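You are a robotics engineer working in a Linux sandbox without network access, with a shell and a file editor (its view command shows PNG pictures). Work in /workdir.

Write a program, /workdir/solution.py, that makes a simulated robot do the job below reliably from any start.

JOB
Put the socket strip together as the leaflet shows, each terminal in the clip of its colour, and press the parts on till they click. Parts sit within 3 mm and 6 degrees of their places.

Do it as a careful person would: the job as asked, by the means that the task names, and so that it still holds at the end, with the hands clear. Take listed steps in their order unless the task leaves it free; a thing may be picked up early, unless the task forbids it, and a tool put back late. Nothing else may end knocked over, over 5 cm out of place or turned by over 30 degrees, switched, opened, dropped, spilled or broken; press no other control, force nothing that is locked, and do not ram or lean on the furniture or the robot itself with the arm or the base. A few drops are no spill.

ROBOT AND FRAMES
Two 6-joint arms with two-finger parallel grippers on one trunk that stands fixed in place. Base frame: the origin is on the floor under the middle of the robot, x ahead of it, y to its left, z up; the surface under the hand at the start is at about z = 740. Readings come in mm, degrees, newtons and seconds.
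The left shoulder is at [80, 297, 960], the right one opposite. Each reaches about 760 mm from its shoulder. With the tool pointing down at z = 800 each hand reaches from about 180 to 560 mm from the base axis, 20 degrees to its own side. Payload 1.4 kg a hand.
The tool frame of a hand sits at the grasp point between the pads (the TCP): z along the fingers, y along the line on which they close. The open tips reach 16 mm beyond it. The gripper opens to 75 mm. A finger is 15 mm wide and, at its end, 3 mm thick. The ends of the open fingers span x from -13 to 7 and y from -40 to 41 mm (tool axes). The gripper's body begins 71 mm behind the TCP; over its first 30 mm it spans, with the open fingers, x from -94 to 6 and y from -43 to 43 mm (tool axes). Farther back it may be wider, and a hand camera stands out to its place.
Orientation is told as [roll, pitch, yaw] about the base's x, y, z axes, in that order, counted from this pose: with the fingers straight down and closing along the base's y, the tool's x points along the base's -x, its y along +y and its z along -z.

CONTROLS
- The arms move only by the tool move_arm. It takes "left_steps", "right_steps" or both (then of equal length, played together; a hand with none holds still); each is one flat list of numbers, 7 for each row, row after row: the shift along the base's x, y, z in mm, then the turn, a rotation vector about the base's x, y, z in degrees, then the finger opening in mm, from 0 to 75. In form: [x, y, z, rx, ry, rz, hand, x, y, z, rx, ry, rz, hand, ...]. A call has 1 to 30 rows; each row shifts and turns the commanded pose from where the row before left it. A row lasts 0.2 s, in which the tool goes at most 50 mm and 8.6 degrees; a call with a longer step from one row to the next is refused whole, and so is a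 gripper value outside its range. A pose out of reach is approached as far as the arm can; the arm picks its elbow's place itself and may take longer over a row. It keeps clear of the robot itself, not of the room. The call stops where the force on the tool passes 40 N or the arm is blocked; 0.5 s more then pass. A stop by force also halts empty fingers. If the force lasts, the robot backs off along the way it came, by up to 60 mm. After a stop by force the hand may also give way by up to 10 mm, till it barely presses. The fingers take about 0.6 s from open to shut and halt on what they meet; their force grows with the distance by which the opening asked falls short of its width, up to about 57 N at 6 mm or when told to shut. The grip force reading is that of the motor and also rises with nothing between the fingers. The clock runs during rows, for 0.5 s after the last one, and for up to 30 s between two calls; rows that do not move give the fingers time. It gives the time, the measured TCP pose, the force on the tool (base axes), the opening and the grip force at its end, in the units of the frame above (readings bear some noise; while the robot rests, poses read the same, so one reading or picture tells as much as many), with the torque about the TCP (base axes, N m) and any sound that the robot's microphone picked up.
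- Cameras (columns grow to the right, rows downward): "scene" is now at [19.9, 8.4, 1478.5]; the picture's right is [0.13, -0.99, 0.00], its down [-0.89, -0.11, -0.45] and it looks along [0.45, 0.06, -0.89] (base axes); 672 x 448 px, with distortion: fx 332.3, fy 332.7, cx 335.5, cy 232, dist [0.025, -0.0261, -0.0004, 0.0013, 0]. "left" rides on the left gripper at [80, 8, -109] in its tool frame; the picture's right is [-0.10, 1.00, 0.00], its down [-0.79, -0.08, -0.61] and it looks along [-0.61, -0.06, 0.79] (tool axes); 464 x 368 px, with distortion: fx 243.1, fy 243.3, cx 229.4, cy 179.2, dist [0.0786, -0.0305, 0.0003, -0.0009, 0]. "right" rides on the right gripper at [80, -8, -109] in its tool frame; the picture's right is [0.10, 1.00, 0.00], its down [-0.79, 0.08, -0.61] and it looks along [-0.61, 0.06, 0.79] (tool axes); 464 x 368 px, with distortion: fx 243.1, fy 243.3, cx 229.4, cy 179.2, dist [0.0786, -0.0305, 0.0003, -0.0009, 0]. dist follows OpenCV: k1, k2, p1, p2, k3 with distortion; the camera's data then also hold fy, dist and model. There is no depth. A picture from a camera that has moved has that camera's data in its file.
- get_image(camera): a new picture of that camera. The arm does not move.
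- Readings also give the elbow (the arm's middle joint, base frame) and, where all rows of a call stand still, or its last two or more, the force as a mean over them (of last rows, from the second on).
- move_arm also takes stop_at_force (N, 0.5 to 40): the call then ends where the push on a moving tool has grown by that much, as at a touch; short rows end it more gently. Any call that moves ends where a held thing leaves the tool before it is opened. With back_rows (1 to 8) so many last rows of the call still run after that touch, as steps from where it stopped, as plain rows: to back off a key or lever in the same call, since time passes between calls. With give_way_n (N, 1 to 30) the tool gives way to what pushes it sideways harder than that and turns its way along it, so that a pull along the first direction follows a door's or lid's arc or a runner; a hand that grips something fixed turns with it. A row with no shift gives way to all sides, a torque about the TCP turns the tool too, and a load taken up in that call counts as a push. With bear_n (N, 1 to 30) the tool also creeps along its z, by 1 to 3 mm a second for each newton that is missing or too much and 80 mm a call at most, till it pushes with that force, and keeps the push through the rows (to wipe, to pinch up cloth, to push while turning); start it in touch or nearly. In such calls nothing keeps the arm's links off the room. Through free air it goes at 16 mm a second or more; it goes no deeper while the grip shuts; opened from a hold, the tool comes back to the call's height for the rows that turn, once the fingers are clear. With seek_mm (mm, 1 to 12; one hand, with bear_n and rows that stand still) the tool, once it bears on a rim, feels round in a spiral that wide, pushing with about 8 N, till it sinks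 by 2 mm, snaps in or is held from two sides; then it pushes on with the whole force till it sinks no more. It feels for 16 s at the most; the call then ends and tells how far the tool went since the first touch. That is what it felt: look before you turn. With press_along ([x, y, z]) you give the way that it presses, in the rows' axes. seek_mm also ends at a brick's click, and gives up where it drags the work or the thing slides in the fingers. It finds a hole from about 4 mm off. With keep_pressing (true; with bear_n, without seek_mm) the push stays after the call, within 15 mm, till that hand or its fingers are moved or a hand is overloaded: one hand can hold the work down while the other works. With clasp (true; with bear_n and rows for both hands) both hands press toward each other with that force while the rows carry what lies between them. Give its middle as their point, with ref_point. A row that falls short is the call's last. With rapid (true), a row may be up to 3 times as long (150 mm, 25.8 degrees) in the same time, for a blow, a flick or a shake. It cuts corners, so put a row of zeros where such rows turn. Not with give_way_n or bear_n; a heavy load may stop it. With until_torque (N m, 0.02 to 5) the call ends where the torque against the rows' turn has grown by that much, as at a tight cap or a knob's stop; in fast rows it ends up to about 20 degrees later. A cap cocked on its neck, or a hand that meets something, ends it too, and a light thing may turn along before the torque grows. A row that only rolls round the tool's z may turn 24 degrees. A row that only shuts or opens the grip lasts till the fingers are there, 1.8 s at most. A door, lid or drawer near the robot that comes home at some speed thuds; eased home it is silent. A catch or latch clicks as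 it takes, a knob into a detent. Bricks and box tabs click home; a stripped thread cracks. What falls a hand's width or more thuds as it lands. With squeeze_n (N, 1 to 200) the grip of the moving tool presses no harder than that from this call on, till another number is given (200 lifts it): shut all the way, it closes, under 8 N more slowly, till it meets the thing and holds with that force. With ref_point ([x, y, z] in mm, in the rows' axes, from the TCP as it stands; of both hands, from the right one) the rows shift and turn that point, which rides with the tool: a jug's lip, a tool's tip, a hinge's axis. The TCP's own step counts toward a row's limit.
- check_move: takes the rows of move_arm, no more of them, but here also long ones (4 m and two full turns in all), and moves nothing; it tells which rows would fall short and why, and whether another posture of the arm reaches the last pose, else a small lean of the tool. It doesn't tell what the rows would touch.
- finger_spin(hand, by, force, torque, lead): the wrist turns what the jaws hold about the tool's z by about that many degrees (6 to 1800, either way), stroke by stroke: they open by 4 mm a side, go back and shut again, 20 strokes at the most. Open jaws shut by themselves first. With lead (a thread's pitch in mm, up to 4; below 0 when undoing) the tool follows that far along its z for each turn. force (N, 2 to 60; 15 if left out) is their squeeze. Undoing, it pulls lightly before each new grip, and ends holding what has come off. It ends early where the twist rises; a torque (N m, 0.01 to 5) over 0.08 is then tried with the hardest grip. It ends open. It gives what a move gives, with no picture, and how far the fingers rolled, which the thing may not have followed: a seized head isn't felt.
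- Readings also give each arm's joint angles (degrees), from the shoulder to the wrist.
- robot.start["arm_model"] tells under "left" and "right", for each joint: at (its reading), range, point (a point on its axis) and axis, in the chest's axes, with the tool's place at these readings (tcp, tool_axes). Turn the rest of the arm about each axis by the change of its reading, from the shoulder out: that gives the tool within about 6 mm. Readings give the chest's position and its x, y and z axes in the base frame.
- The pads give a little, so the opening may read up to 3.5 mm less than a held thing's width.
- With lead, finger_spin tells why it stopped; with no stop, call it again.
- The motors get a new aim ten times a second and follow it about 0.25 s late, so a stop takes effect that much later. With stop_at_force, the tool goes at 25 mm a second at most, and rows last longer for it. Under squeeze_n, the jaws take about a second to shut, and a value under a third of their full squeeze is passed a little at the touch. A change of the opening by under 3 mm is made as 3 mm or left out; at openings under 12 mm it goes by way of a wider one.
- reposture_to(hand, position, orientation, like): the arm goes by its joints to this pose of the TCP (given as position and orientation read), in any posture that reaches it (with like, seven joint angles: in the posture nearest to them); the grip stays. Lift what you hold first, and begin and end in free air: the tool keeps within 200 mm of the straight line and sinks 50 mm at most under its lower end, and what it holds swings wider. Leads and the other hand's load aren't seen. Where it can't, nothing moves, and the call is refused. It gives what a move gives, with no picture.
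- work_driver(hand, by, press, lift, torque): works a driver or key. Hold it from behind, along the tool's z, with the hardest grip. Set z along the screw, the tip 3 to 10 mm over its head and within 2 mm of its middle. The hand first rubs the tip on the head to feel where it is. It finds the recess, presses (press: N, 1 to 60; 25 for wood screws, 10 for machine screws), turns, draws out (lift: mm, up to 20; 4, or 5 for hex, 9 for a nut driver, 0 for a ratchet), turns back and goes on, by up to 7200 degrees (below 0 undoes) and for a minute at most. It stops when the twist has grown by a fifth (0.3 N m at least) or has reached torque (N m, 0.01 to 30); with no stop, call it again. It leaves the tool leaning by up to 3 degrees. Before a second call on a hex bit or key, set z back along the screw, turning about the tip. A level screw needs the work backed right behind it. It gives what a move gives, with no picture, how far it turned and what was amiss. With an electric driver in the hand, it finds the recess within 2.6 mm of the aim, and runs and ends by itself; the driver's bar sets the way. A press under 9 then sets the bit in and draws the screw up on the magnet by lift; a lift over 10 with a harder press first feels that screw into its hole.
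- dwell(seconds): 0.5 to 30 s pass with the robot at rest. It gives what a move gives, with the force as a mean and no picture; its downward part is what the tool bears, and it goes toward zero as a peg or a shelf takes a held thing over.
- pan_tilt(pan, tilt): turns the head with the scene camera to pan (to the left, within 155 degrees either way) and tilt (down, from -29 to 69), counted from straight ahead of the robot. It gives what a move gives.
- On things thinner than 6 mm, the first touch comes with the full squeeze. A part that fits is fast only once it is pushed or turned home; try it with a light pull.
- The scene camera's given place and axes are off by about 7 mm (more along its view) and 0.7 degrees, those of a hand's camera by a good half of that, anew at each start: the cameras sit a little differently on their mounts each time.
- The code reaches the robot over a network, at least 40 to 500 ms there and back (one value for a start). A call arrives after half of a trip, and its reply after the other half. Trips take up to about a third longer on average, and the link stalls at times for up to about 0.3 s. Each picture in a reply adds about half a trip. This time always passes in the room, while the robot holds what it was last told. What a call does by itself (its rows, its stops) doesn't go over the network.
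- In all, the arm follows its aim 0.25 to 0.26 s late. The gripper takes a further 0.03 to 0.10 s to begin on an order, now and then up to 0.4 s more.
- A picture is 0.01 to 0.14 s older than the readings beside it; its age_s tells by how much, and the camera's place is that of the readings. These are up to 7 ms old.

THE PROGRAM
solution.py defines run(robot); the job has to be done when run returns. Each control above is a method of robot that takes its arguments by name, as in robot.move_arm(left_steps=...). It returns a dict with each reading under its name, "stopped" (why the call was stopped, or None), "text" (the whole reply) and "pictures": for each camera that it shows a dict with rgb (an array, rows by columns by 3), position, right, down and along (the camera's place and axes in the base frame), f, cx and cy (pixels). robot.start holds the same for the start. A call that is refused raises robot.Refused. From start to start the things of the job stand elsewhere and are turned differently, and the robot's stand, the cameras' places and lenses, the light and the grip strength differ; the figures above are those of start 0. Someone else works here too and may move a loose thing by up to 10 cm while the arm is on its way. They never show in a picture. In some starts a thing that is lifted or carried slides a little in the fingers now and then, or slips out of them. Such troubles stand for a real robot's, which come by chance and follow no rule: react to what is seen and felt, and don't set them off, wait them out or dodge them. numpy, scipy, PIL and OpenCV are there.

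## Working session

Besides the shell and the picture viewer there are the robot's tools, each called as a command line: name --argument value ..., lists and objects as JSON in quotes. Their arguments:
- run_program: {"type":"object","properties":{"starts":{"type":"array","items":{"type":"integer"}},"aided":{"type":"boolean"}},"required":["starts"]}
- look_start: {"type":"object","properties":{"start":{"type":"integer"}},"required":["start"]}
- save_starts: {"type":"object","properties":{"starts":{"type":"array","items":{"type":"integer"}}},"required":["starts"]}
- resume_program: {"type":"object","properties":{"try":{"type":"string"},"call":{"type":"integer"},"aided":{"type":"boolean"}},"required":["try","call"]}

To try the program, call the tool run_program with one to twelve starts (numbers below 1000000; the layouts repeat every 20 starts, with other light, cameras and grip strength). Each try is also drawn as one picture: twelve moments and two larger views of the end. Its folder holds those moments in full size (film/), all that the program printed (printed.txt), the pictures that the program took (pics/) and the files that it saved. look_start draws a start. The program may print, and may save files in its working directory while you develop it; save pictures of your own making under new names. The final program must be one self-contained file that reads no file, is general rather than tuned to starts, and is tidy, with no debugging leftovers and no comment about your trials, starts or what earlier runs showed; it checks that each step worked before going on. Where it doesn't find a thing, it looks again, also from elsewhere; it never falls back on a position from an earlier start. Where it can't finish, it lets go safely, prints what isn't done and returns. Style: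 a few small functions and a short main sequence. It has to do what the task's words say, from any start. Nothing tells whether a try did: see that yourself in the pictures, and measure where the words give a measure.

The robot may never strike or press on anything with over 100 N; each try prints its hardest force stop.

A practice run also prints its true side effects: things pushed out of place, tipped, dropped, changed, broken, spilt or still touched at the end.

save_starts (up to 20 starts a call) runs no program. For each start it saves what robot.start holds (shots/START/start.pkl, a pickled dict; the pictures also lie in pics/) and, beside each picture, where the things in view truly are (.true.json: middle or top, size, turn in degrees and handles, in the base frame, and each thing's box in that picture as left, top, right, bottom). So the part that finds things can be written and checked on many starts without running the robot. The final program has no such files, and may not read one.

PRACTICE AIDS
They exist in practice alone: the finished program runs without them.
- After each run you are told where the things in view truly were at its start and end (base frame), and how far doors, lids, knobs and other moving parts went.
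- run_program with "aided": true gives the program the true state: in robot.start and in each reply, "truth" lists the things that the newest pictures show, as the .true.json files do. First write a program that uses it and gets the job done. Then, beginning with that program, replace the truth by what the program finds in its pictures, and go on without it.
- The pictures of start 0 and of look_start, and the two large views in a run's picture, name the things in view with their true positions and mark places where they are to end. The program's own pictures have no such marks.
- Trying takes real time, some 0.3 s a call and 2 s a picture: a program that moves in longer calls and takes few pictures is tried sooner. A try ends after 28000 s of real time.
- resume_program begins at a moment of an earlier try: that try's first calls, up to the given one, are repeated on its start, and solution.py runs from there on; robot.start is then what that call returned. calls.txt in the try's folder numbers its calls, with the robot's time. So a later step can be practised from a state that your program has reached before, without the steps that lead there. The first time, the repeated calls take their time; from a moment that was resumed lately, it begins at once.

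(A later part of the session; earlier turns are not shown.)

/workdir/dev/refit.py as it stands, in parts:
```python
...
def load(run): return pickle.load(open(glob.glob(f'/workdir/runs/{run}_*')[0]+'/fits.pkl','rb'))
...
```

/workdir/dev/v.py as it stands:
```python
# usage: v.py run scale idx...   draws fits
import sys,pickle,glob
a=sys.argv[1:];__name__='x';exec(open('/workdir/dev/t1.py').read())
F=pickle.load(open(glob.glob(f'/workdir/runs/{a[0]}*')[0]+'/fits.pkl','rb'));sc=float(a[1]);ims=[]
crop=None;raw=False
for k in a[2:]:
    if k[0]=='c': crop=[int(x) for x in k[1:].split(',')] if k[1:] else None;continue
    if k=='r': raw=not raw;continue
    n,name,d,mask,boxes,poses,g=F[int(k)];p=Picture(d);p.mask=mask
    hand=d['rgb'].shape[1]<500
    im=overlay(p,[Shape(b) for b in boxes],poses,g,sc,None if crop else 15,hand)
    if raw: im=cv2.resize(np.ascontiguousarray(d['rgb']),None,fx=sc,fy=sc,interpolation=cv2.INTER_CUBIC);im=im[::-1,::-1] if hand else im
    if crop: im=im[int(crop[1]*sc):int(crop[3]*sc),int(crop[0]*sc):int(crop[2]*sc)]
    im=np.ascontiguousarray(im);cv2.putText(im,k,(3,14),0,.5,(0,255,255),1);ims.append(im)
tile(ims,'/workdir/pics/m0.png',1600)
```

```bash
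cd /workdir && python - <<'E'
import pickle,numpy as np
np.set_printoptions(linewidth=200,suppress=True,precision=1)
C=pickle.load(open('runs/018_start14/calls.pkl','rb'))
for n,name,kw,o in C:
    if (635<=n<=650 or 768<=n<=795) and name=='move_arm':
        R=np.reshape(kw['right_steps'],(-1,7));print(n,len(R),R[:,:6].sum(0),o['right_position'],o['right_orientation'],o['right_wrist_force'],o['right_gripper_width'],o.get('heard'),o['stopped'])
E
sed -n '/^\[63[5-9]/p;/^\[64/p;/^\[7[6-9]/p' runs/018_start14/log.txt | grep -v survey | cut -c1-200
```

```text
636 4 [ 0.7  0.8 -4.4  0.1 -0.1  0. ] [364.5, 68.5, 816.8] [2.5, -18.3, 87.0] [-1.4, -2.6, 3.8] 46.2 None None
637 5 [-20.1 -25.2 -26.8  -5.7   5.5  -0.7] [363.9, 67.7, 815.3] [2.8, -18.1, 86.9] [1.4, 1.3, 11.7] 46.2 None None
638 5 [ -9.1 -10.7 -15.9  -2.4   2.2  -0. ] [363.7, 66.7, 813.9] [3.0, -17.9, 86.8] [-0.8, -1.0, 16.7] 46.2 None None
639 5 [ -8.8 -11.  -14.9  -2.4   2.1  -0. ] [363.2, 66.7, 812.7] [3.3, -17.9, 86.7] [-0.1, -0.7, 20.7] 46.2 None None
640 5 [ -9.3 -10.5 -14.   -2.2   2.1  -0. ] [360.8, 64.8, 809.5] [3.7, -17.4, 86.7] [0.0, -1.5, 26.2] 46.2 None None
641 5 [ -8.5  -9.3 -11.8  -1.8   1.6   0.2] [359.2, 64.2, 804.9] [4.5, -17.3, 86.5] [0.7, -0.3, 28.2] 46.2 None None
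642 5 [ 54.5  65.6  92.   15.1 -12.   -0.1] [363.2, 67.6, 811.4] [3.4, -18.2, 86.6] [-0.9, -1.2, 4.9] 46.2 snap stopped in row 2 (right hand): the force on the tool passed its limit at 40 N (the readings are from after the stop); the commanded pose is now the measured one
644 5 [0. 0. 0. 0. 0. 0.] [362.8, 67.6, 811.9] [3.6, -18.2, 86.5] [0.6, 0.7, 3.5] 52.4 None None
645 7 [ 0.8  1.  46.9  1.5 -1.3  0. ] [355.5, 58.9, 830.4] [4.8, -16.6, 86.2] [0.0, 0.7, -2.7] 52.4 None None
646 4 [-5.2 -5.9 13.3 -0.9  0.8 -0. ] [350.9, 53.6, 845.1] [5.2, -16.1, 86.1] [-1.5, 0.4, -3.1] 52.4 None None
648 12 [ -84.4 -283.7  -16.5    1.1   -2.3    3.3] [272.5, -226.1, 843.6] [1.9, -17.9, 90.2] [2.8, 1.3, -0.6] 71.1 None None
650 8 [ -1.1  -6.7 -69.7   0.    2.8  -4.5] [271.3, -231.8, 777.2] [4.1, -18.3, 86.4] [0.1, 0.3, 2.4] 71.1 None None
769 4 [ 0.4  0.4 -4.9  0.1 -0.1  0. ] [362.8, 39.0, 816.6] [2.3, -17.9, 86.0] [-0.8, -0.9, 4.7] 46.2 None None
770 5 [-23.6 -20.  -24.4  -5.1   5.4   0.8] [361.3, 39.0, 815.2] [2.6, -17.7, 86.0] [-0.2, 0.6, 13.1] 46.2 None None
771 5 [ -9.7  -8.9 -14.9  -2.2   2.2   0.1] [360.4, 39.1, 814.1] [2.9, -17.4, 86.0] [-1.7, -1.6, 16.8] 46.2 None None
772 5 [ -8.9  -8.7 -13.9  -2.2   2.1   0.1] [360.3, 38.7, 813.0] [3.2, -17.2, 85.9] [-0.3, -1.3, 23.1] 46.2 None None
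773 5 [ -8.3  -9.3 -13.2  -2.1   2.   -0. ] [358.2, 36.6, 807.6] [4.1, -16.2, 85.7] [0.0, -0.4, 26.8] 46.2 None None
774 5 [ -6.2  -6.8 -13.7  -1.7   1.6   0.2] [361.5, 40.0, 816.4] [3.6, -16.9, 85.8] [-1.3, -0.3, 5.5] 46.2 None stopped in row 5 (right hand): the arm was blocked; the commanded pose is now the measured one
775 5 [ 7.1  7.5 14.3  1.7 -1.7 -0.3] [361.8, 40.9, 817.5] [3.5, -17.0, 85.8] [-3.2, -2.8, -0.4] 46.2 None None
777 5 [ 3.2  3.4 21.2  1.1 -1.  -0. ] [364.4, 43.0, 825.1] [3.3, -17.3, 85.8] [0.7, -0.8, -2.6] 46.2 None None
778 5 [-8.4  0.3  1.7  0.6 -0.8  1.6] [359.5, 43.9, 833.5] [2.6, -18.2, 86.6] [4.6, 3.7, -0.4] 46.2 None None
780 6 [  2.6 -11.1 -27.9  -2.    1.9  -1.1] [363.0, 41.1, 827.6] [2.3, -18.5, 86.2] [0.6, 0.3, 1.7] 46.2 None None
781 5 [ -1.1  -1.1 -11.4  -0.4   0.4  -0. ] [361.7, 39.9, 816.9] [2.7, -17.8, 86.2] [0.0, -0.2, 3.7] 46.2 None None
783 4 [ 0.5  0.6 -4.6 -0.   0.  -0. ] [361.8, 39.9, 816.6] [2.7, -17.8, 86.2] [-0.4, -0.2, 5.7] 46.2 None None
784 5 [-20.5 -17.8 -24.   -4.9   4.6  -0.2] [360.8, 39.7, 815.2] [2.9, -17.6, 86.3] [-2.8, -1.7, 12.4] 46.2 None None
785 5 [-11.6 -11.7 -14.6  -2.8   2.7   0.2] [359.9, 39.5, 814.0] [3.1, -17.4, 86.3] [-1.9, -1.1, 17.4] 46.2 None None
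786 5 [ -9.   -9.1 -13.8  -2.2   2.    0.1] [358.8, 39.8, 813.1] [3.4, -17.0, 86.3] [-0.7, -1.3, 22.6] 46.2 None None
787 5 [ -8.8  -8.3 -12.9  -2.2   2.    0.1] [356.8, 38.2, 808.8] [4.2, -16.1, 86.2] [0.5, -1.0, 27.5] 46.2 None None
788 5 [ -6.3  -6.5 -12.7  -1.7   1.6   0.2] [355.8, 37.6, 806.0] [4.9, -15.5, 86.0] [-1.8, -2.4, 30.5] 46.2 None None
789 5 [ 51.6  57.1  87.2  12.7 -11.3  -0.2] [403.2, 86.4, 873.9] [-4.9, -26.4, 89.1] [1.8, 1.7, -2.3] 46.2 None None
791 6 [ 45.8  49.5  90.3  11.5 -10.6  -0. ] [455.6, 141.2, 993.3] [-21.9, -40.0, 98.3] [-5.1, -5.3, -2.1] 46.2 None None
792 30 [-47.2 -52.1 -76.  -11.3  10.8  -1.4] [488.3, 175.3, 1078.3] [-38.5, -47.8, 109.8] [-1.9, -2.3, -0.4] 46.2 None None
793 2 [0. 0. 0. 0. 0. 0.] [486.8, 173.7, 1074.6] [-37.3, -47.4, 109.0] [-2.0, -2.3, -0.1] 46.2 None None
795 24 [ -63.3 -263.5   19.5    0.    -3.9   -2.9] [486.9, 173.9, 1075.1] [-37.4, -47.5, 109.0] [-1.2, -2.1, -1.6] 46.2 None None
[64] !! snap None
[64] BEAR 15 [-0.31 -0.56 -1.5  -0.15  0.21 -0.34] [-0.9, -0.6, 18.5] True
[76]    fit 26 blue terminal [-0.09  0.03 -0.02 -0.   -0.01 -0.04  0.39 -0.04  0.11] score [0.91] [52.]
[76] grasp err [-2.65 -1.3  -1.43  0.1   0.27 -0.17]
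[78]    fit 27 blue terminal [ 0.01  0.02 -0.01  0.   -0.02 -0.   -0.08 -0.09 -0.07] score [0.89] [52.]
[78] grasp err [-0.43 -0.3   0.28 -0.25  0.06 -0.01]
[79] closed 26.90 28.0
[635]    fit 201 housing [-0.02 -0.07 -0.05 -0.   -0.01 -0.02 -0.05 -0.16 -0.05 -0.11  0.03 -0.07  0.02 -0.   -0.04] score [0.85 0.84] [181.  40.]
[635] LAND rocker (0, 0) [-1.2   1.6   3.95  0.27  0.14  0.26] [-0.2, -1.0, 1.7]
[636] DOWN [-1.1   1.55  3.06  0.28  0.13  0.29] [-1.4, -2.6, 3.8]
[637] BEAR 10 [-0.57  1.15  1.59  0.13 -0.05  0.3 ] [1.4, 1.3, 11.7] False
[638] BEAR 15 [ 0.23  0.54  0.2  -0.03 -0.28  0.33] [-0.8, -1.0, 16.7] False
[639] BEAR 20 [ 0.18 -0.13 -1.03 -0.27 -0.31  0.36] [-0.1, -0.7, 20.7] False
[640] BEAR 25 [ 2.77 -2.15 -4.19 -0.66 -0.81  0.4 ] [0.0, -1.5, 26.2] False
[641] BEAR 29 [ 3.29 -4.84 -8.84 -1.47 -0.96  0.53] [0.7, -0.3, 28.2] False
[642] !! snap stopped in row 2 (right hand): the force on the tool passed its limit at 40 N (the readings are from after the stop); the commanded pose is now the measured one
[643]    fit 202 housing [ 0.02  0.07 -0.11  0.01  0.07  0.03  1.25 -0.82  0.31 -0.65  0.02 -0.58 -0.01 -0.13 -0.  ] score [0.84 0.22] [177.  20.]
[643] HOME [-2.5   0.1  -2.4  -0.49  0.03  0.09]
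[647]    fit 203 housing [-0.01  0.13 -0.05  0.05  0.02 -0.01  1.56 -2.11 -0.32 -0.62 -0.02  0.46  0.01 -0.02  0.01] score [0.91 0.74] [191.  58.]
[647] SEATED 0.74
[647] checkpoint 10
[647] === fit rocker right 3.00 [  0. -15.  90.] [ -0.   -15.    86.24]
[649]    sight 0.91 [ -4.74 -15.89   0.     0.     0.     0.  ]
[649]    fit 204 rocker [-0.09 -0.64 -0.88  0.15  0.    0.02 -7.17  7.29 -2.84] score [0.74] [62.]
[760]    near [-2.11 -0.23 -0.34 -0.15  0.24 -0.04]
[762]    fit 241 housing [-0.04 -0.06 -0.01 -0.06  0.03 -0.01 -0.13 -0.21  0.03 -0.15 -0.07 -0.09  0.02 -0.01 -0.01] score [0.8  0.42] [207.  23.]
[762] LAND rocker (0, 0) [-2.59  2.64  4.91  0.6   0.5  -0.05] [-0.9, 0.8, 2.5]
[765]    fit 242 housing [ 0.05  0.06  0.07  0.05 -0.01 -0.    0.24  1.03 -0.15  0.11  0.01  0.04  0.01  0.02 -0.01] score [0.9  0.73] [211.  38.]
[766]    near [ 1.35  2.37  2.1   0.49 -0.1   0.5 ]
[768]    fit 243 housing [-0.06 -0.12 -0.08 -0.03  0.03  0.02 -0.17 -0.71  0.15 -0.02 -0.08 -0.01  0.04  0.01 -0.04] score [0.76 0.65] [207.  23.]
[768] LAND rocker (0, 0) [-0.41  2.54  3.97  0.36  0.19 -0.13] [0.6, 0.6, 3.4]
[769] DOWN [-0.49  2.59  3.66  0.38  0.29 -0.34] [-0.8, -0.9, 4.7]
[770] BEAR 10 [ 0.    2.15  2.3   0.23  0.11 -0.37] [-0.2, 0.6, 13.1] False
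[771] BEAR 15 [ 0.48  1.75  1.22 -0.03 -0.21 -0.37] [-1.7, -1.6, 16.8] False
[772] BEAR 20 [ 0.74  1.32  0.13 -0.29 -0.44 -0.36] [-0.3, -1.3, 23.1] False
[773] BEAR 25 [ 3.24 -0.99 -5.16 -1.18 -1.43 -0.35] [0.0, -0.4, 26.8] False
[774] !! None stopped in row 5 (right hand): the arm was blocked; the commanded pose is now the measured one
[774] BEAR 29 [-0.91  2.19  3.49 -0.69 -0.74 -0.34] [-1.3, -0.3, 5.5] False
[776]    fit 244 housing [-0.03  0.04  0.07 -0.02 -0.02 -0.   -0.78 -0.01  0.08  0.01 -0.01 -0.01  0.01  0.06 -0.03] score [0.76 0.75] [206.  25.]
[776] HOME [-0.43  2.65  4.01 -0.64 -0.72 -0.43]
[779]    fit 245 housing [ 0.05  0.04  0.01 -0.01 -0.02  0.    0.84  0.8  -0.15  0.07  0.01  0.01  0.04  0.01 -0.06] score [0.87 0.66] [213.  38.]
[780]    near [ 1.74  2.    2.39  0.6  -0.49 -0.11]
[782]    fit 246 housing [-0.04 -0.07 -0.06  0.    0.02 -0.02 -0.21 -0.55 -0.01 -0.06  0.02 -0.04 -0.    0.   -0.  ] score [0.82 0.73] [204.  23.]
[782] LAND rocker (0, 0) [-0.64  1.59  3.78  0.04  0.1  -0.04] [0.0, -0.2, 3.7]
[783] DOWN [-0.69  1.64  3.49  0.05  0.1  -0.03] [-0.4, -0.2, 5.7]
[784] BEAR 10 [-0.3   1.39  2.14 -0.06 -0.05  0.06] [-2.8, -1.7, 12.4] False
[785] BEAR 15 [ 0.35  0.85  0.96 -0.23 -0.26  0.06] [-1.9, -1.1, 17.4] False
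[786] BEAR 20 [ 0.79  0.48  0.09 -0.54 -0.63  0.06] [-0.7, -1.3, 22.6] False
[787] BEAR 25 [ 3.04 -1.35 -4.12 -1.3  -1.56  0.09] [0.5, -1.0, 27.5] False
[788] BEAR 29 [ 3.94 -2.35 -6.87 -1.91 -2.2   0.1 ] [-1.8, -2.4, 30.5] False
[790]    fit 247 housing [-0.06 -0.08  0.42  0.02  0.   -0.03 -4.37  2.1   0.45 -0.23  0.02 -0.04  0.02  0.15 -0.05] score [0.72 0.71] [180.  38.]
[790] HOME [-46.62  41.93  59.3    6.94   8.27  -0.48]
[794]    fit 248 housing [ 0.    0.   -0.    0.    0.    0.    0.    0.    0.   -0.04  0.06  0.   -0.02  0.02  0.01] score [0.   0.68] [ 0. 38.]
[794] MISHAP rocker the housing is not where it was
```

```bash
cd /workdir && python - <<'E'
import pickle,numpy as np
C=pickle.load(open('runs/018_start14/calls.pkl','rb'))
for n,name,kw,o in C:
    if n in(788,789): print(n,[l for l in o['text'].split('\n') if not l.startswith('left')],[k for k in o if not k.startswith(('left','right'))])
E
grep -n "rocker\|fit 1[78][0-9]" runs/018_start5/log.txt | sed -n '/fit rocker/,$p' | head -22 | cut -c1-190; python dev/v.py 018_start5 4 c130,90,330,260 179 181 183 184 r 179 181 183 184
```

```text
788 ['time: 1411.5', 'right_position: [355.8, 37.6, 806.0]', 'right_orientation: [4.9, -15.5, 86.0]', 'right_wrist_force: [-1.8, -2.4, 30.5]', 'right_mean force: [-1.21, -1.99, 30.51]', 'right_wrist_torque: [0.09, 0.02, 0.06]', 'right_gripper_width: 46.2', 'right_finger_force: 51.7', 'right_joint angles: [47.2, 46.0, 0.0, 79.4, 45.5, 76.5, -38.4]', 'right_elbow: [203.0, -146.0, 1143.1]', "right joints allow a turn about the tool's z of: [160.0, -80.0]", 'chest position: [-0.5, -0.0, 960.0]', 'chest axes: [[1.0, 0.0, 0.0003], [0.0, 1.0, 0.0001], [-0.0003, -0.0001, 1.0]]', 'head pan, tilt: [5.0, 60.0]', 'stops so far: 2, the hardest at 40 N'] ['stopped', 'text', 'time',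 'chest position', 'chest axes', 'head pan, tilt', 'stops so far', 'truth']
789 ['time: 1413.8', 'right_position: [403.2, 86.4, 873.9]', 'right_orientation: [-4.9, -26.4, 89.1]', 'right_wrist_force: [1.8, 1.7, -2.3]', 'right_mean force: [1.11, 0.53, -1.63]', 'right_wrist_torque: [-0.05, 0.06, 0.02]', 'right_gripper_width: 46.2', 'right_finger_force: 52.0', 'right_joint angles: [47.0, 44.0, 0.0, 68.9, 43.7, 76.5, -38.1]', 'right_elbow: [199.1, -151.1, 1149.9]', "right joints allow a turn about the tool's z of: [160.0, -80.0]", 'chest position: [-0.2, -0.0, 960.0]', 'chest axes: [[1.0, 0.0, 0.0], [0.0, 1.0, 0.0], [0.0, 0.0, 1.0]]', 'head pan, tilt: [5.0, 60.0]', 'stops so far: 2, the hardest at 40 N'] ['stopped', 'text', 'time', 'chest position', 'chest axes', 'head pan, tilt', 'stops so far', 'truth']
436:[537] === fit rocker right 3.00 [ -0. -15. 105.] [ -0.   -15.    89.63]
438:[539]    fit 177 rocker [-0.05 -0.31 -0.43  0.06 -0.01  0.05 -0.96  3.07 -0.28] score [0.77] [61.]
439:[541]    fit 178 rocker [-0.32 -0.32 -0.13  0.03 -0.    0.01 -1.17  0.16 -0.17] score [0.69] [65.]
440:[543]    fit 179 rocker [-0.24 -0.11 -0.02  0.03 -0.01 -0.01 -0.86  0.05 -0.  ] score [0.75] [64.]
442:[545]    fit 180 rocker [-0.05  0.08  0.04  0.04 -0.05 -0.05 -0.34  0.41 -0.12] score [0.64] [64.]
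444:[547]    fit 181 rocker [-0.01 -0.04 -0.06  0.01 -0.04 -0.01  0.18 -0.52 -0.05] score [0.64] [64.]
447:[551]    fit 182 housing [ 0.17  0.34  0.88 -0.1  -0.02 -0.06  4.42  1.84 -0.28  0.42  0.19  0.4  -0.08  0.51  0.07] score [0.92 0.82] [216.  42.]
448:[553]    fit 183 housing [-0.03  0.12  0.08 -0.1   0.   -0.1   0.12 -0.22 -0.01 -0.02 -0.01 -0.01  0.02  0.02 -0.03] score [0.9  0.62] [208.  42.]
450:[556]    fit 184 housing [-0.04 -0.15 -0.03 -0.02 -0.01 -0.07 -0.3   0.01 -0.07 -0.09  0.01 -0.07  0.01 -0.03 -0.02] score [0.9  0.76] [188.  42.]
451:[556] LAND rocker (0, 0) [ 0.05  0.29  3.94  0.14  0.37 -0.2 ] [-0.6, -1.2, 1.7]
458:[564]    fit 185 housing [-0.02 -0.    0.04 -0.02  0.05 -0.03 -0.55 -0.31  0.05 -0.07 -0.   -0.07  0.01  0.02 -0.03] score [0.92 0.82] [186.  41.]
460:[567]    fit 186 housing [ 0.04  0.11  0.12 -0.04  0.    0.02  0.41  0.42 -0.01 -0.   -0.01  0.01  0.03  0.04 -0.05] score [0.88 0.51] [210.  42.]
462:[570]    fit 187 housing [-0.01 -0.08 -0.07 -0.07 -0.01 -0.01  0.06 -0.23 -0.01  0.    0.02 -0.01  0.01  0.01 -0.02] score [0.92 0.84] [186.  42.]
463:[570] LAND rocker (0, 0) [ 0.08  0.38  3.69  0.35  0.26 -0.11] [-0.7, -1.2, 2.5]
470:[578]    fit 188 housing [-0.04 -0.01 -0.02  0.02  0.03 -0.01 -0.53 -0.76  0.12  0.01 -0.01 -0.04  0.01  0.03 -0.02] score [0.92 0.82] [186.  41.]
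472:[581]    fit 189 housing [ 0.06 -0.03  0.03  0.03  0.    0.01  0.32  1.42 -0.11  0.02  0.01  0.02  0.01  0.04 -0.03] score [0.91 0.6 ] [202.  42.]
475:[584] LAND rocker (0, 0) [-0.77  1.04  3.69 -0.03  0.22 -0.18] [-2.2, -0.3, 4.4]
487:[598] LAND rocker (1, 0) [-0.57  2.05  4.04  0.44  0.25  0.09] [-0.5, 0.3, 1.8]
491:[604] LAND rocker (-1, 0) [-1.26  0.85  5.08  0.3   0.17 -0.17] [1.5, 1.5, 4.3]
495:[610] LAND rocker (0, 0.8) [-0.15  2.14  6.44  0.29  0.05 -0.26] [-0.2, -1.2, 7.6]
499:[616] LAND rocker (0, -0.8) [-0.94  0.89  5.69  0.16  0.04 -0.28] [-0.5, 0.2, 4.7]
503:[622] LAND rocker (0, 0) [-1.54  0.73  6.25  0.4   0.27  0.3 ] [-0.3, -0.8, 5.0]
```

View /workdir/pics/m0.png

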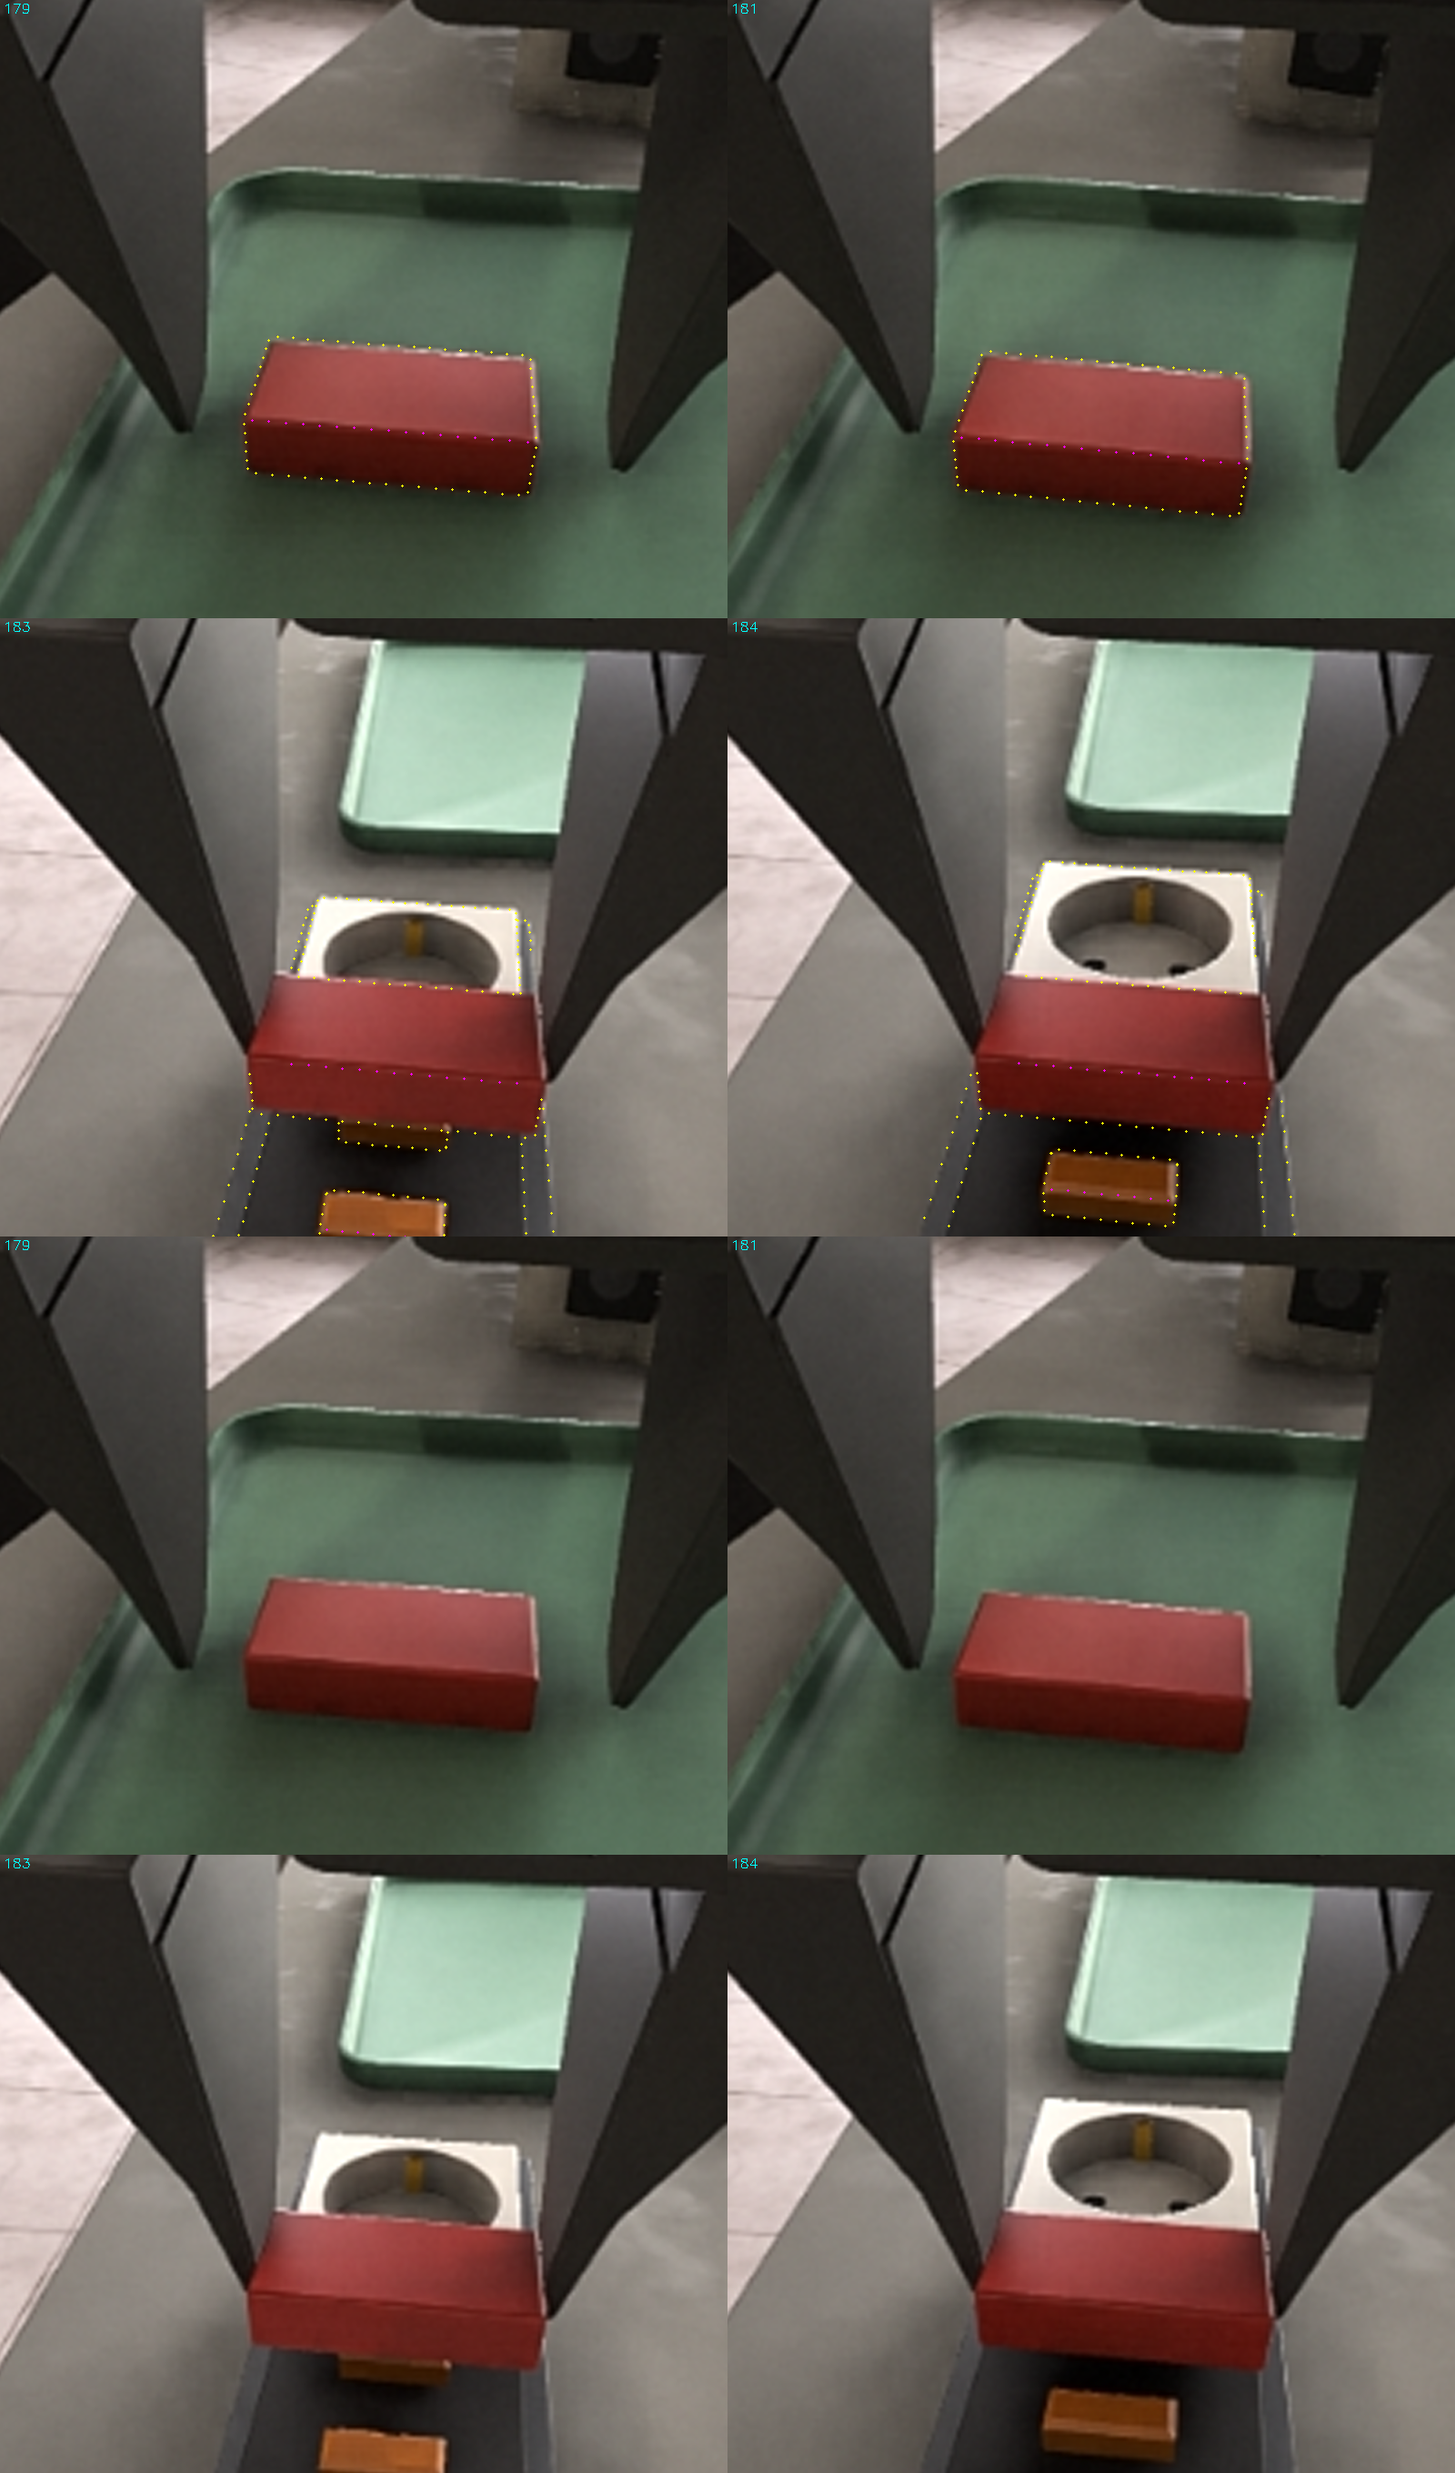

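```bash
cd /workdir && python dev/ld.py 018_start5 789 1300 | cut -c1-130 | awk 'NR<=14 || NR>=40'
```

```text
[789] === fit cover right 3.00 [ -0. -15. 102.] [  0.   -15.    89.39]
806 (0, 0)     near [  0.3  -3.4   0.1] est [  2.1   0.6  17.6   0.2] F 7.4 T[  2.0   1.0  17.0] yaw 0 tilt 0 | 259 0.56 0.95
812 (0, 0)     near [  0.4  -1.0  -0.5] est [ -3.1   2.0  16.9  -0.1] F 7.1 T[ -2.0   2.0  17.0] yaw 0 tilt 0 | 261 0.65 0.92
818 (0, 0)     near [  1.8   0.0   1.5] est [ -0.4   1.2  16.1  -0.1] F 3.8 T[ -0.0   1.0  17.0] yaw 0 tilt 0 | 263 0.65 0.89
824 (1, 0)     near [  1.8  -2.2   0.3] est [ -1.1   2.2  15.6  -0.4] F 5.9 T[ -0.0   2.0  17.0] yaw 0 tilt 0 | 265 0.77 0.90
830 (-1, 0)    near [  0.4   2.0  -0.7] est [ -3.6   0.5  17.5   0.1] F 7.1 T[ -4.0   0.9  17.0] yaw 0 tilt 0 | 267 0.59 0.89
836 (0, 0.8)   near [  1.5   1.5   2.1] est [ -1.2   2.1  17.3  -0.2] F 5.6 T[ -1.0   2.0  16.0] yaw 0 tilt 1 | 269 0.69 0.89
842 (0, -0.8)  near [  0.1   1.3  -0.1] est [ -1.4   0.2  17.8   0.2] F 6.3 T[ -2.0   1.0  17.0] yaw 1 tilt 1 | 271 0.64 0.90
848 (0, 0)     near [ -0.4   0.1   0.4] est [ -1.9   1.4  17.9  -0.4] F 7.5 T[ -2.0   2.0  16.0] yaw 0 tilt 1 | 273 0.70 0.90
854 (2, 0)     near [  1.9   1.1  -0.7] est [ -0.4   2.8  17.9  -0.1] F 6.7 T[ -1.0   2.0  16.0] yaw 0 tilt 1 | 275 0.74 0.89
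860 (-2, 0)    near [ -0.7   0.7   1.9] est [ -3.3  -0.2  18.4  -0.3] F 5.5 T[ -4.0   0.0  16.0] yaw -1 tilt 1 | 277 0.75 0.93
866 (1, 1)     near [  0.9   0.4   0.5] est [ -0.0   2.0  17.6   0.0] F 6.1 T[ -1.0   2.0  16.0] yaw 0 tilt 1 | 279 0.83 0.92
872 (-1, -1)   near [ -1.2  -0.5   0.5] est [ -2.1  -0.2  17.7   0.1] F 7.8 T[ -3.0   0.0  17.0] yaw 0 tilt 1 | 281 0.63 0.91
[883] === fit cover right 3.00 [ -0. -15. 102.] [  0. -15.  90.]
[1069] === fit cover right 3.00 [ -0. -15. 102.] [  0. -15.  90.]
1088 (0, 0)     near [  4.2   2.9   1.5] est [ -2.8   3.5  17.3  -0.1] F 6.6 T[ -3.0   3.0  17.0] yaw 0 tilt 0 | 346 0.78 0.96
1094 (0, 0)     near [  0.1  -0.2   1.0] est [ -1.0  -0.1  17.3   0.1] F 5.3 T[ -1.0   0.0  17.0] yaw 0 tilt 0 | 348 0.63 0.96
1100 (0, 0)     near [  1.9   1.1   1.5] est [ -0.8   2.2  16.9  -0.3] F 4.9 T[ -1.0   2.0  16.0] yaw -1 tilt 0 | 350 0.71 0.95
1106 (1, 0)     near [  0.0   0.5   0.5] est [ -0.3   2.3  16.7  -0.3] F 6.4 T[  0.0   2.0  17.0] yaw -1 tilt 0 | 352 0.68 0.94
1112 (-1, 0)    near [ -2.0  -1.9  -1.7] est [ -3.2   2.3  17.0  -0.2] F 5.6 T[ -3.0   2.0  17.0] yaw -1 tilt 0 | 354 0.69 0.94
1118 (0, 0.8)   near [  1.9   2.7   1.4] est [ -2.5   2.4  16.9   0.1] F 6.4 T[ -2.0   2.0  17.0] yaw 0 tilt 0 | 356 0.70 0.94
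[1134] === fit cover right 3.00 [ -0. -15. 102.] [  0. -15.  90.]
1153 (0, 0)     near [  4.4  -0.6   1.5] est [ -1.2   2.8  17.3   0.1] F 8.3 T[ -2.0   3.0  17.0] yaw 0 tilt 0 | 366 0.82 0.92
1159 (0, 0)     near [ -0.7   0.5   1.2] est [ -1.7   0.6  17.3   0.2] F 8.6 T[ -1.0   1.0  17.0] yaw 0 tilt 0 | 368 0.67 0.91
1165 (0, 0)     near [  0.5  -1.7   0.1] est [ -0.3   2.5  16.9  -0.6] F 7.1 T[  0.0   2.0  17.0] yaw -1 tilt 0 | 370 0.80 0.89
1171 (1, 0)     near [  0.2   1.4   0.1] est [  0.6   0.5  14.4  -0.2] F 5.5 T[  1.0   1.0  14.0] yaw 0 tilt 0 | 372 0.71 0.92
1177 (-1, 0)    near [ -1.4  -1.7  -1.5] est [ -0.7   0.8  14.6  -0.0] F 4.5 T[ -1.0   1.0  14.0] yaw 0 tilt 0 | 374 0.70 0.94
1183 (0, 0.8)   near [  0.4   1.7   0.6] est [ -0.5   1.1  16.5  -0.5] F 7.8 T[  0.0   1.0  16.0] yaw -1 tilt 0 | 376 0.61 0.85
1189 (0, -0.8)  near [ -1.7  -0.4  -0.2] est [ -2.7   2.1  14.6  -0.7] F 6.1 T[  1.0   2.0  16.0] yaw -1 tilt 1 | 378 0.69 0.48
[1205] === fit cover right 3.00 [ -0. -15. 102.] [  0. -15.  90.]
1220 (0, 0)     near [  0.6   0.8  -0.4] est [  2.5   4.8  17.1  -1.1] F 5.1 T[  3.0   5.0  16.0] yaw -1 tilt 1 | 386 0.70 0.93
1226 (0, 0)     near [ -0.7  -1.4  -1.2] est [ -0.7   1.4  17.2  -0.5] F 8.3 T[  0.0   1.0  17.0] yaw -1 tilt 0 | 388 0.63 0.93
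1232 (0, 0)     near [  1.3   1.6   1.4] est [ -0.8   0.3  17.4   0.1] F 7.4 T[ -1.0   1.0  17.0] yaw 0 tilt 0 | 390 0.66 0.95
1238 (1, 0)     near [ -1.7  -2.4  -1.8] est [ -0.1   0.2  11.2  -0.5] F 2.0 T[  0.0   0.0  10.0] yaw -1 tilt 1 | 392 0.66 0.97
1245 HOME                                est [  3.0   0.6   0.7   0.0]       T[  0.0   0.0   0.0] yaw 0 tilt 0 | 393 0.74 0.97
```

```bash
cd /workdir && ls && wc -l src/* && cat src/a_geometry.py src/b_shapes.py
```

```text
dev
pics
runs
shots
solution.py
src
start0
   84 src/a_geometry.py
   94 src/b_shapes.py
  207 src/c_vision.py
   79 src/d_find.py
  151 src/e_arm.py
   83 src/f_look.py
  133 src/g_work.py
  167 src/h_main.py
  998 total
"""Assembles the socket strip.

Every part is a model of boxes that is fitted to the edges in the pictures. The
fits also correct the arms' readings, so each grasp and each insertion is aimed by sight.
Lengths are in mm, angles in degrees, poses are 4 x 4 matrices.
"""
import itertools

import cv2
import numpy as np
from numpy.linalg import inv, norm
from scipy.signal import fftconvolve
from scipy.spatial.transform import Rotation


class Mishap(Exception):
    """A step did not work; the robot looks again and starts that step anew."""


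# ---------------------------------------------------------------- poses

DOWN = np.diag([-1.0, 1.0, -1.0, 1.0])


def pose(vector):
    """The pose of a shift followed by a rotation vector."""
    T = np.eye(4)
    T[:3, :3] = cv2.Rodrigues(np.radians(np.array(vector[3:], float)))[0]
    T[:3, 3] = vector[:3]
    return T


def flat(x=0, y=0, z=0, yaw=0):
    return pose([x, y, z, 0, 0, yaw])


def raised(T, height):
    return flat(z=height) @ T


def at_height(T, height):
    return raised(T, height - T[2, 3])


def hand_pose(place, lean):
    """The tool at a place, its fingers leaning forward along the place's x."""
    return place @ pose([0, 0, 0, 0, -lean, 0]) @ DOWN


def turn_of(T):
    return Rotation.from_matrix(T[:3, :3]).as_rotvec(degrees=True)


def yaw_of(T):
    return np.degrees(np.arctan2(-T[0, 1], T[1, 1]))


def wrap(angle, period=360):
    return (angle + period / 2) % period - period / 2


def step(start, end):
    """The shift and the turn, in the base's axes, that lead from one pose to another."""
    return np.r_[end[:3, 3] - start[:3, 3], turn_of(end @ inv(start))]


def apply(T, points):
    return points @ T[:3, :3].T + T[:3, 3]


def unit(vectors):
    return vectors / (norm(vectors, axis=-1, keepdims=True) + 1e-9)


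def pose_from_angles(position, angles):
    T = flat(*position)
    T[:3, :3] = Rotation.from_euler('xyz', angles, degrees=True).as_matrix()
    return T @ DOWN


def angles_of(T):
    return Rotation.from_matrix((T @ DOWN)[:3, :3]).as_euler('xyz', degrees=True)


# ---------------------------------------------------------------- the parts' shapes
# A shape's x runs along the strip, and its origin is the middle of its underside.

WHITE, BLACK, GREY, SHADED = (240, 237, 230), (35, 35, 38), (110, 112, 128), (110, 106, 100)
RED, ORANGE = (190, 45, 40), (240, 140, 50)
BROWN, GREEN, BLUE = (130, 75, 45), (75, 135, 50), (60, 95, 175)
TABLE, TRAY = (110, 108, 105), (78, 110, 92)
CLIPS = {BROWN: -50, GREEN: 0, BLUE: 50}
TABLE_TOP, TRAY_FLOOR = 740, 744


class Shape:
    """Coloured boxes, with points along their edges."""

    def __init__(self, boxes):
        self.boxes = np.array(boxes, np.float32).reshape(-1, 3, 3)
        points, along = [], []
        for (low, high, _), axis, u, v in itertools.product(self.boxes, range(3), (0, 1), (0, 1)):
            count = max(1, int(round((high - low)[axis] ** 0.8 / 1.3)))
            for t in (np.arange(count) + 0.5) / count:
                points.append(low + np.roll([t, u, v], axis) * (high - low))
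                along.append(np.eye(3)[axis])
        self.points, self.along = np.array(points), np.array(along)
        self.size = self.boxes[:, 1].max(0) - self.boxes[:, 0].min(0)


def box(x, y, length, width, bottom, top, colour):
    return [[(x - length / 2, y - width / 2, bottom), (x + length / 2, y + width / 2, top), colour]]


def pair(x, y, *rest):
    return box(x, y, *rest) + box(-x, -y, *rest)


def housing_boxes():
    boxes = box(0, 0, 184, 53, 0, 3, SHADED) + pair(0, 28, 190, 3, 0, 38, WHITE) + pair(93.5, 0, 3, 18, 0, 16, WHITE)
    boxes += pair(93.5, 17.75, 3, 17.5, 0, 38, WHITE) + pair(93.5, -17.75, 3, 17.5, 0, 38, WHITE)
    for colour, x in CLIPS.items():
        dim = 0.7 * np.array(colour)
        boxes += box(x, 0, 18.8, 28.8, 0, 3.3, dim)
        for side in (-1, 1):
            boxes += box(x, side * 15.35, 22.6, 1.9, 3, 8.5, dim) + box(x + side * 10.35, 0, 1.9, 28.8, 3, 8.5, dim)
    return boxes


def ladder(window, bottom, top, colour):
    """A frame with three square windows."""
    rail, end = 29.5 - window / 2, 41 - window / 2
    return (pair(0, 29.5 - rail / 2, 190, rail, bottom, top, colour)
            + pair(27, 0, 54 - window, window, bottom, top, colour)
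            + pair(95 - end / 2, 0, end, window, bottom, top, colour))


class Kind:
    """A kind of thing: its shape, how it is held and where it goes."""

    def __init__(self, name, boxes, hold, seats=(), height=0, lead_in=0, turn=0, bar=0, clicks=True):
        self.name, self.shape, self.clicks = name, Shape(boxes), clicks
        self.hold, self.turn, self.bar = hold, turn, bar    # the pads' height, their turn, a frame's crossbar
        self.seats = [flat(x, 0, height) for x in seats]
        self.lead_in = lead_in                              # how far above its seat it lands when it misses


HOUSING = Kind('housing', housing_boxes(), 28)
TERMINALS = [Kind(name + ' terminal', box(0, 0, 18, 28, 0, 16.3, colour), 13.5, [CLIPS[colour]], 4, 4.5)
             for name, colour in (('brown', BROWN), ('green', GREEN), ('blue', BLUE))]
GROMMET = Kind('grommet', box(0, 0, 4, 17.2, 3, 24, BLACK) + pair(4, 0, 4, 26, 1.8, 24, BLACK),
               18, [-93.5, 93.5], 14, 22, turn=90, clicks=False)
CARRIER = Kind('carrier', ladder(44, 6, 14, GREY) + pair(0, 24.6, 168, 3, 0, 6, GREY), 13.5, [0], 32, 6, bar=10)
SOCKET = Kind('socket', box(0, 0, 43.2, 43.2, 0, 16, BLACK) + box(0, 0, 48, 48, 16, 30, WHITE), 25, [-54, 54], 30, 16)
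SWITCH = Kind('switch', box(0, 0, 43.2, 43.2, 0, 16, BLACK) + box(0, 0, 48, 48, 16, 21, BLACK)
              + pair(12, 0, 8, 20, 21, 27, ORANGE), 23, [0], 30, 16)
ROCKER = Kind('rocker', box(0, 0, 23, 47, 0, 12, RED), 10, [-12, 12], 51, 6)
COVER = Kind('cover', ladder(49, 0, 12, WHITE), 10, [0], 46, 14, bar=5)
LEAFLET = TERMINALS + [GROMMET, CARRIER, SOCKET, SWITCH, ROCKER, COVER]

# The housing as it looks once the carrier shades its inside.
CLOSED = Shape(box(0, 0, 190, 59, 0, 38, WHITE) + pair(93.5, 0, 12, 26, 14, 38, BLACK)
               + ladder(44, 38, 46, GREY) + box(0, 0, 153, 45, 38, 45.5, BLACK))


class Thing:
    def __init__(self, kind, place=None):
        self.kind, self.shape, self.pose = kind, kind.shape, place

    def ground(self):
        return TRAY if self.pose[2, 3] > TABLE_TOP + 2 else TABLE

    def add(self, kind, seat):
        boxes = kind.shape.boxes.copy()
        boxes[:, :2] += seat[:3, 3]
        self.shape = CLOSED if kind is CARRIER else Shape(np.vstack([self.shape.boxes, boxes]))
```

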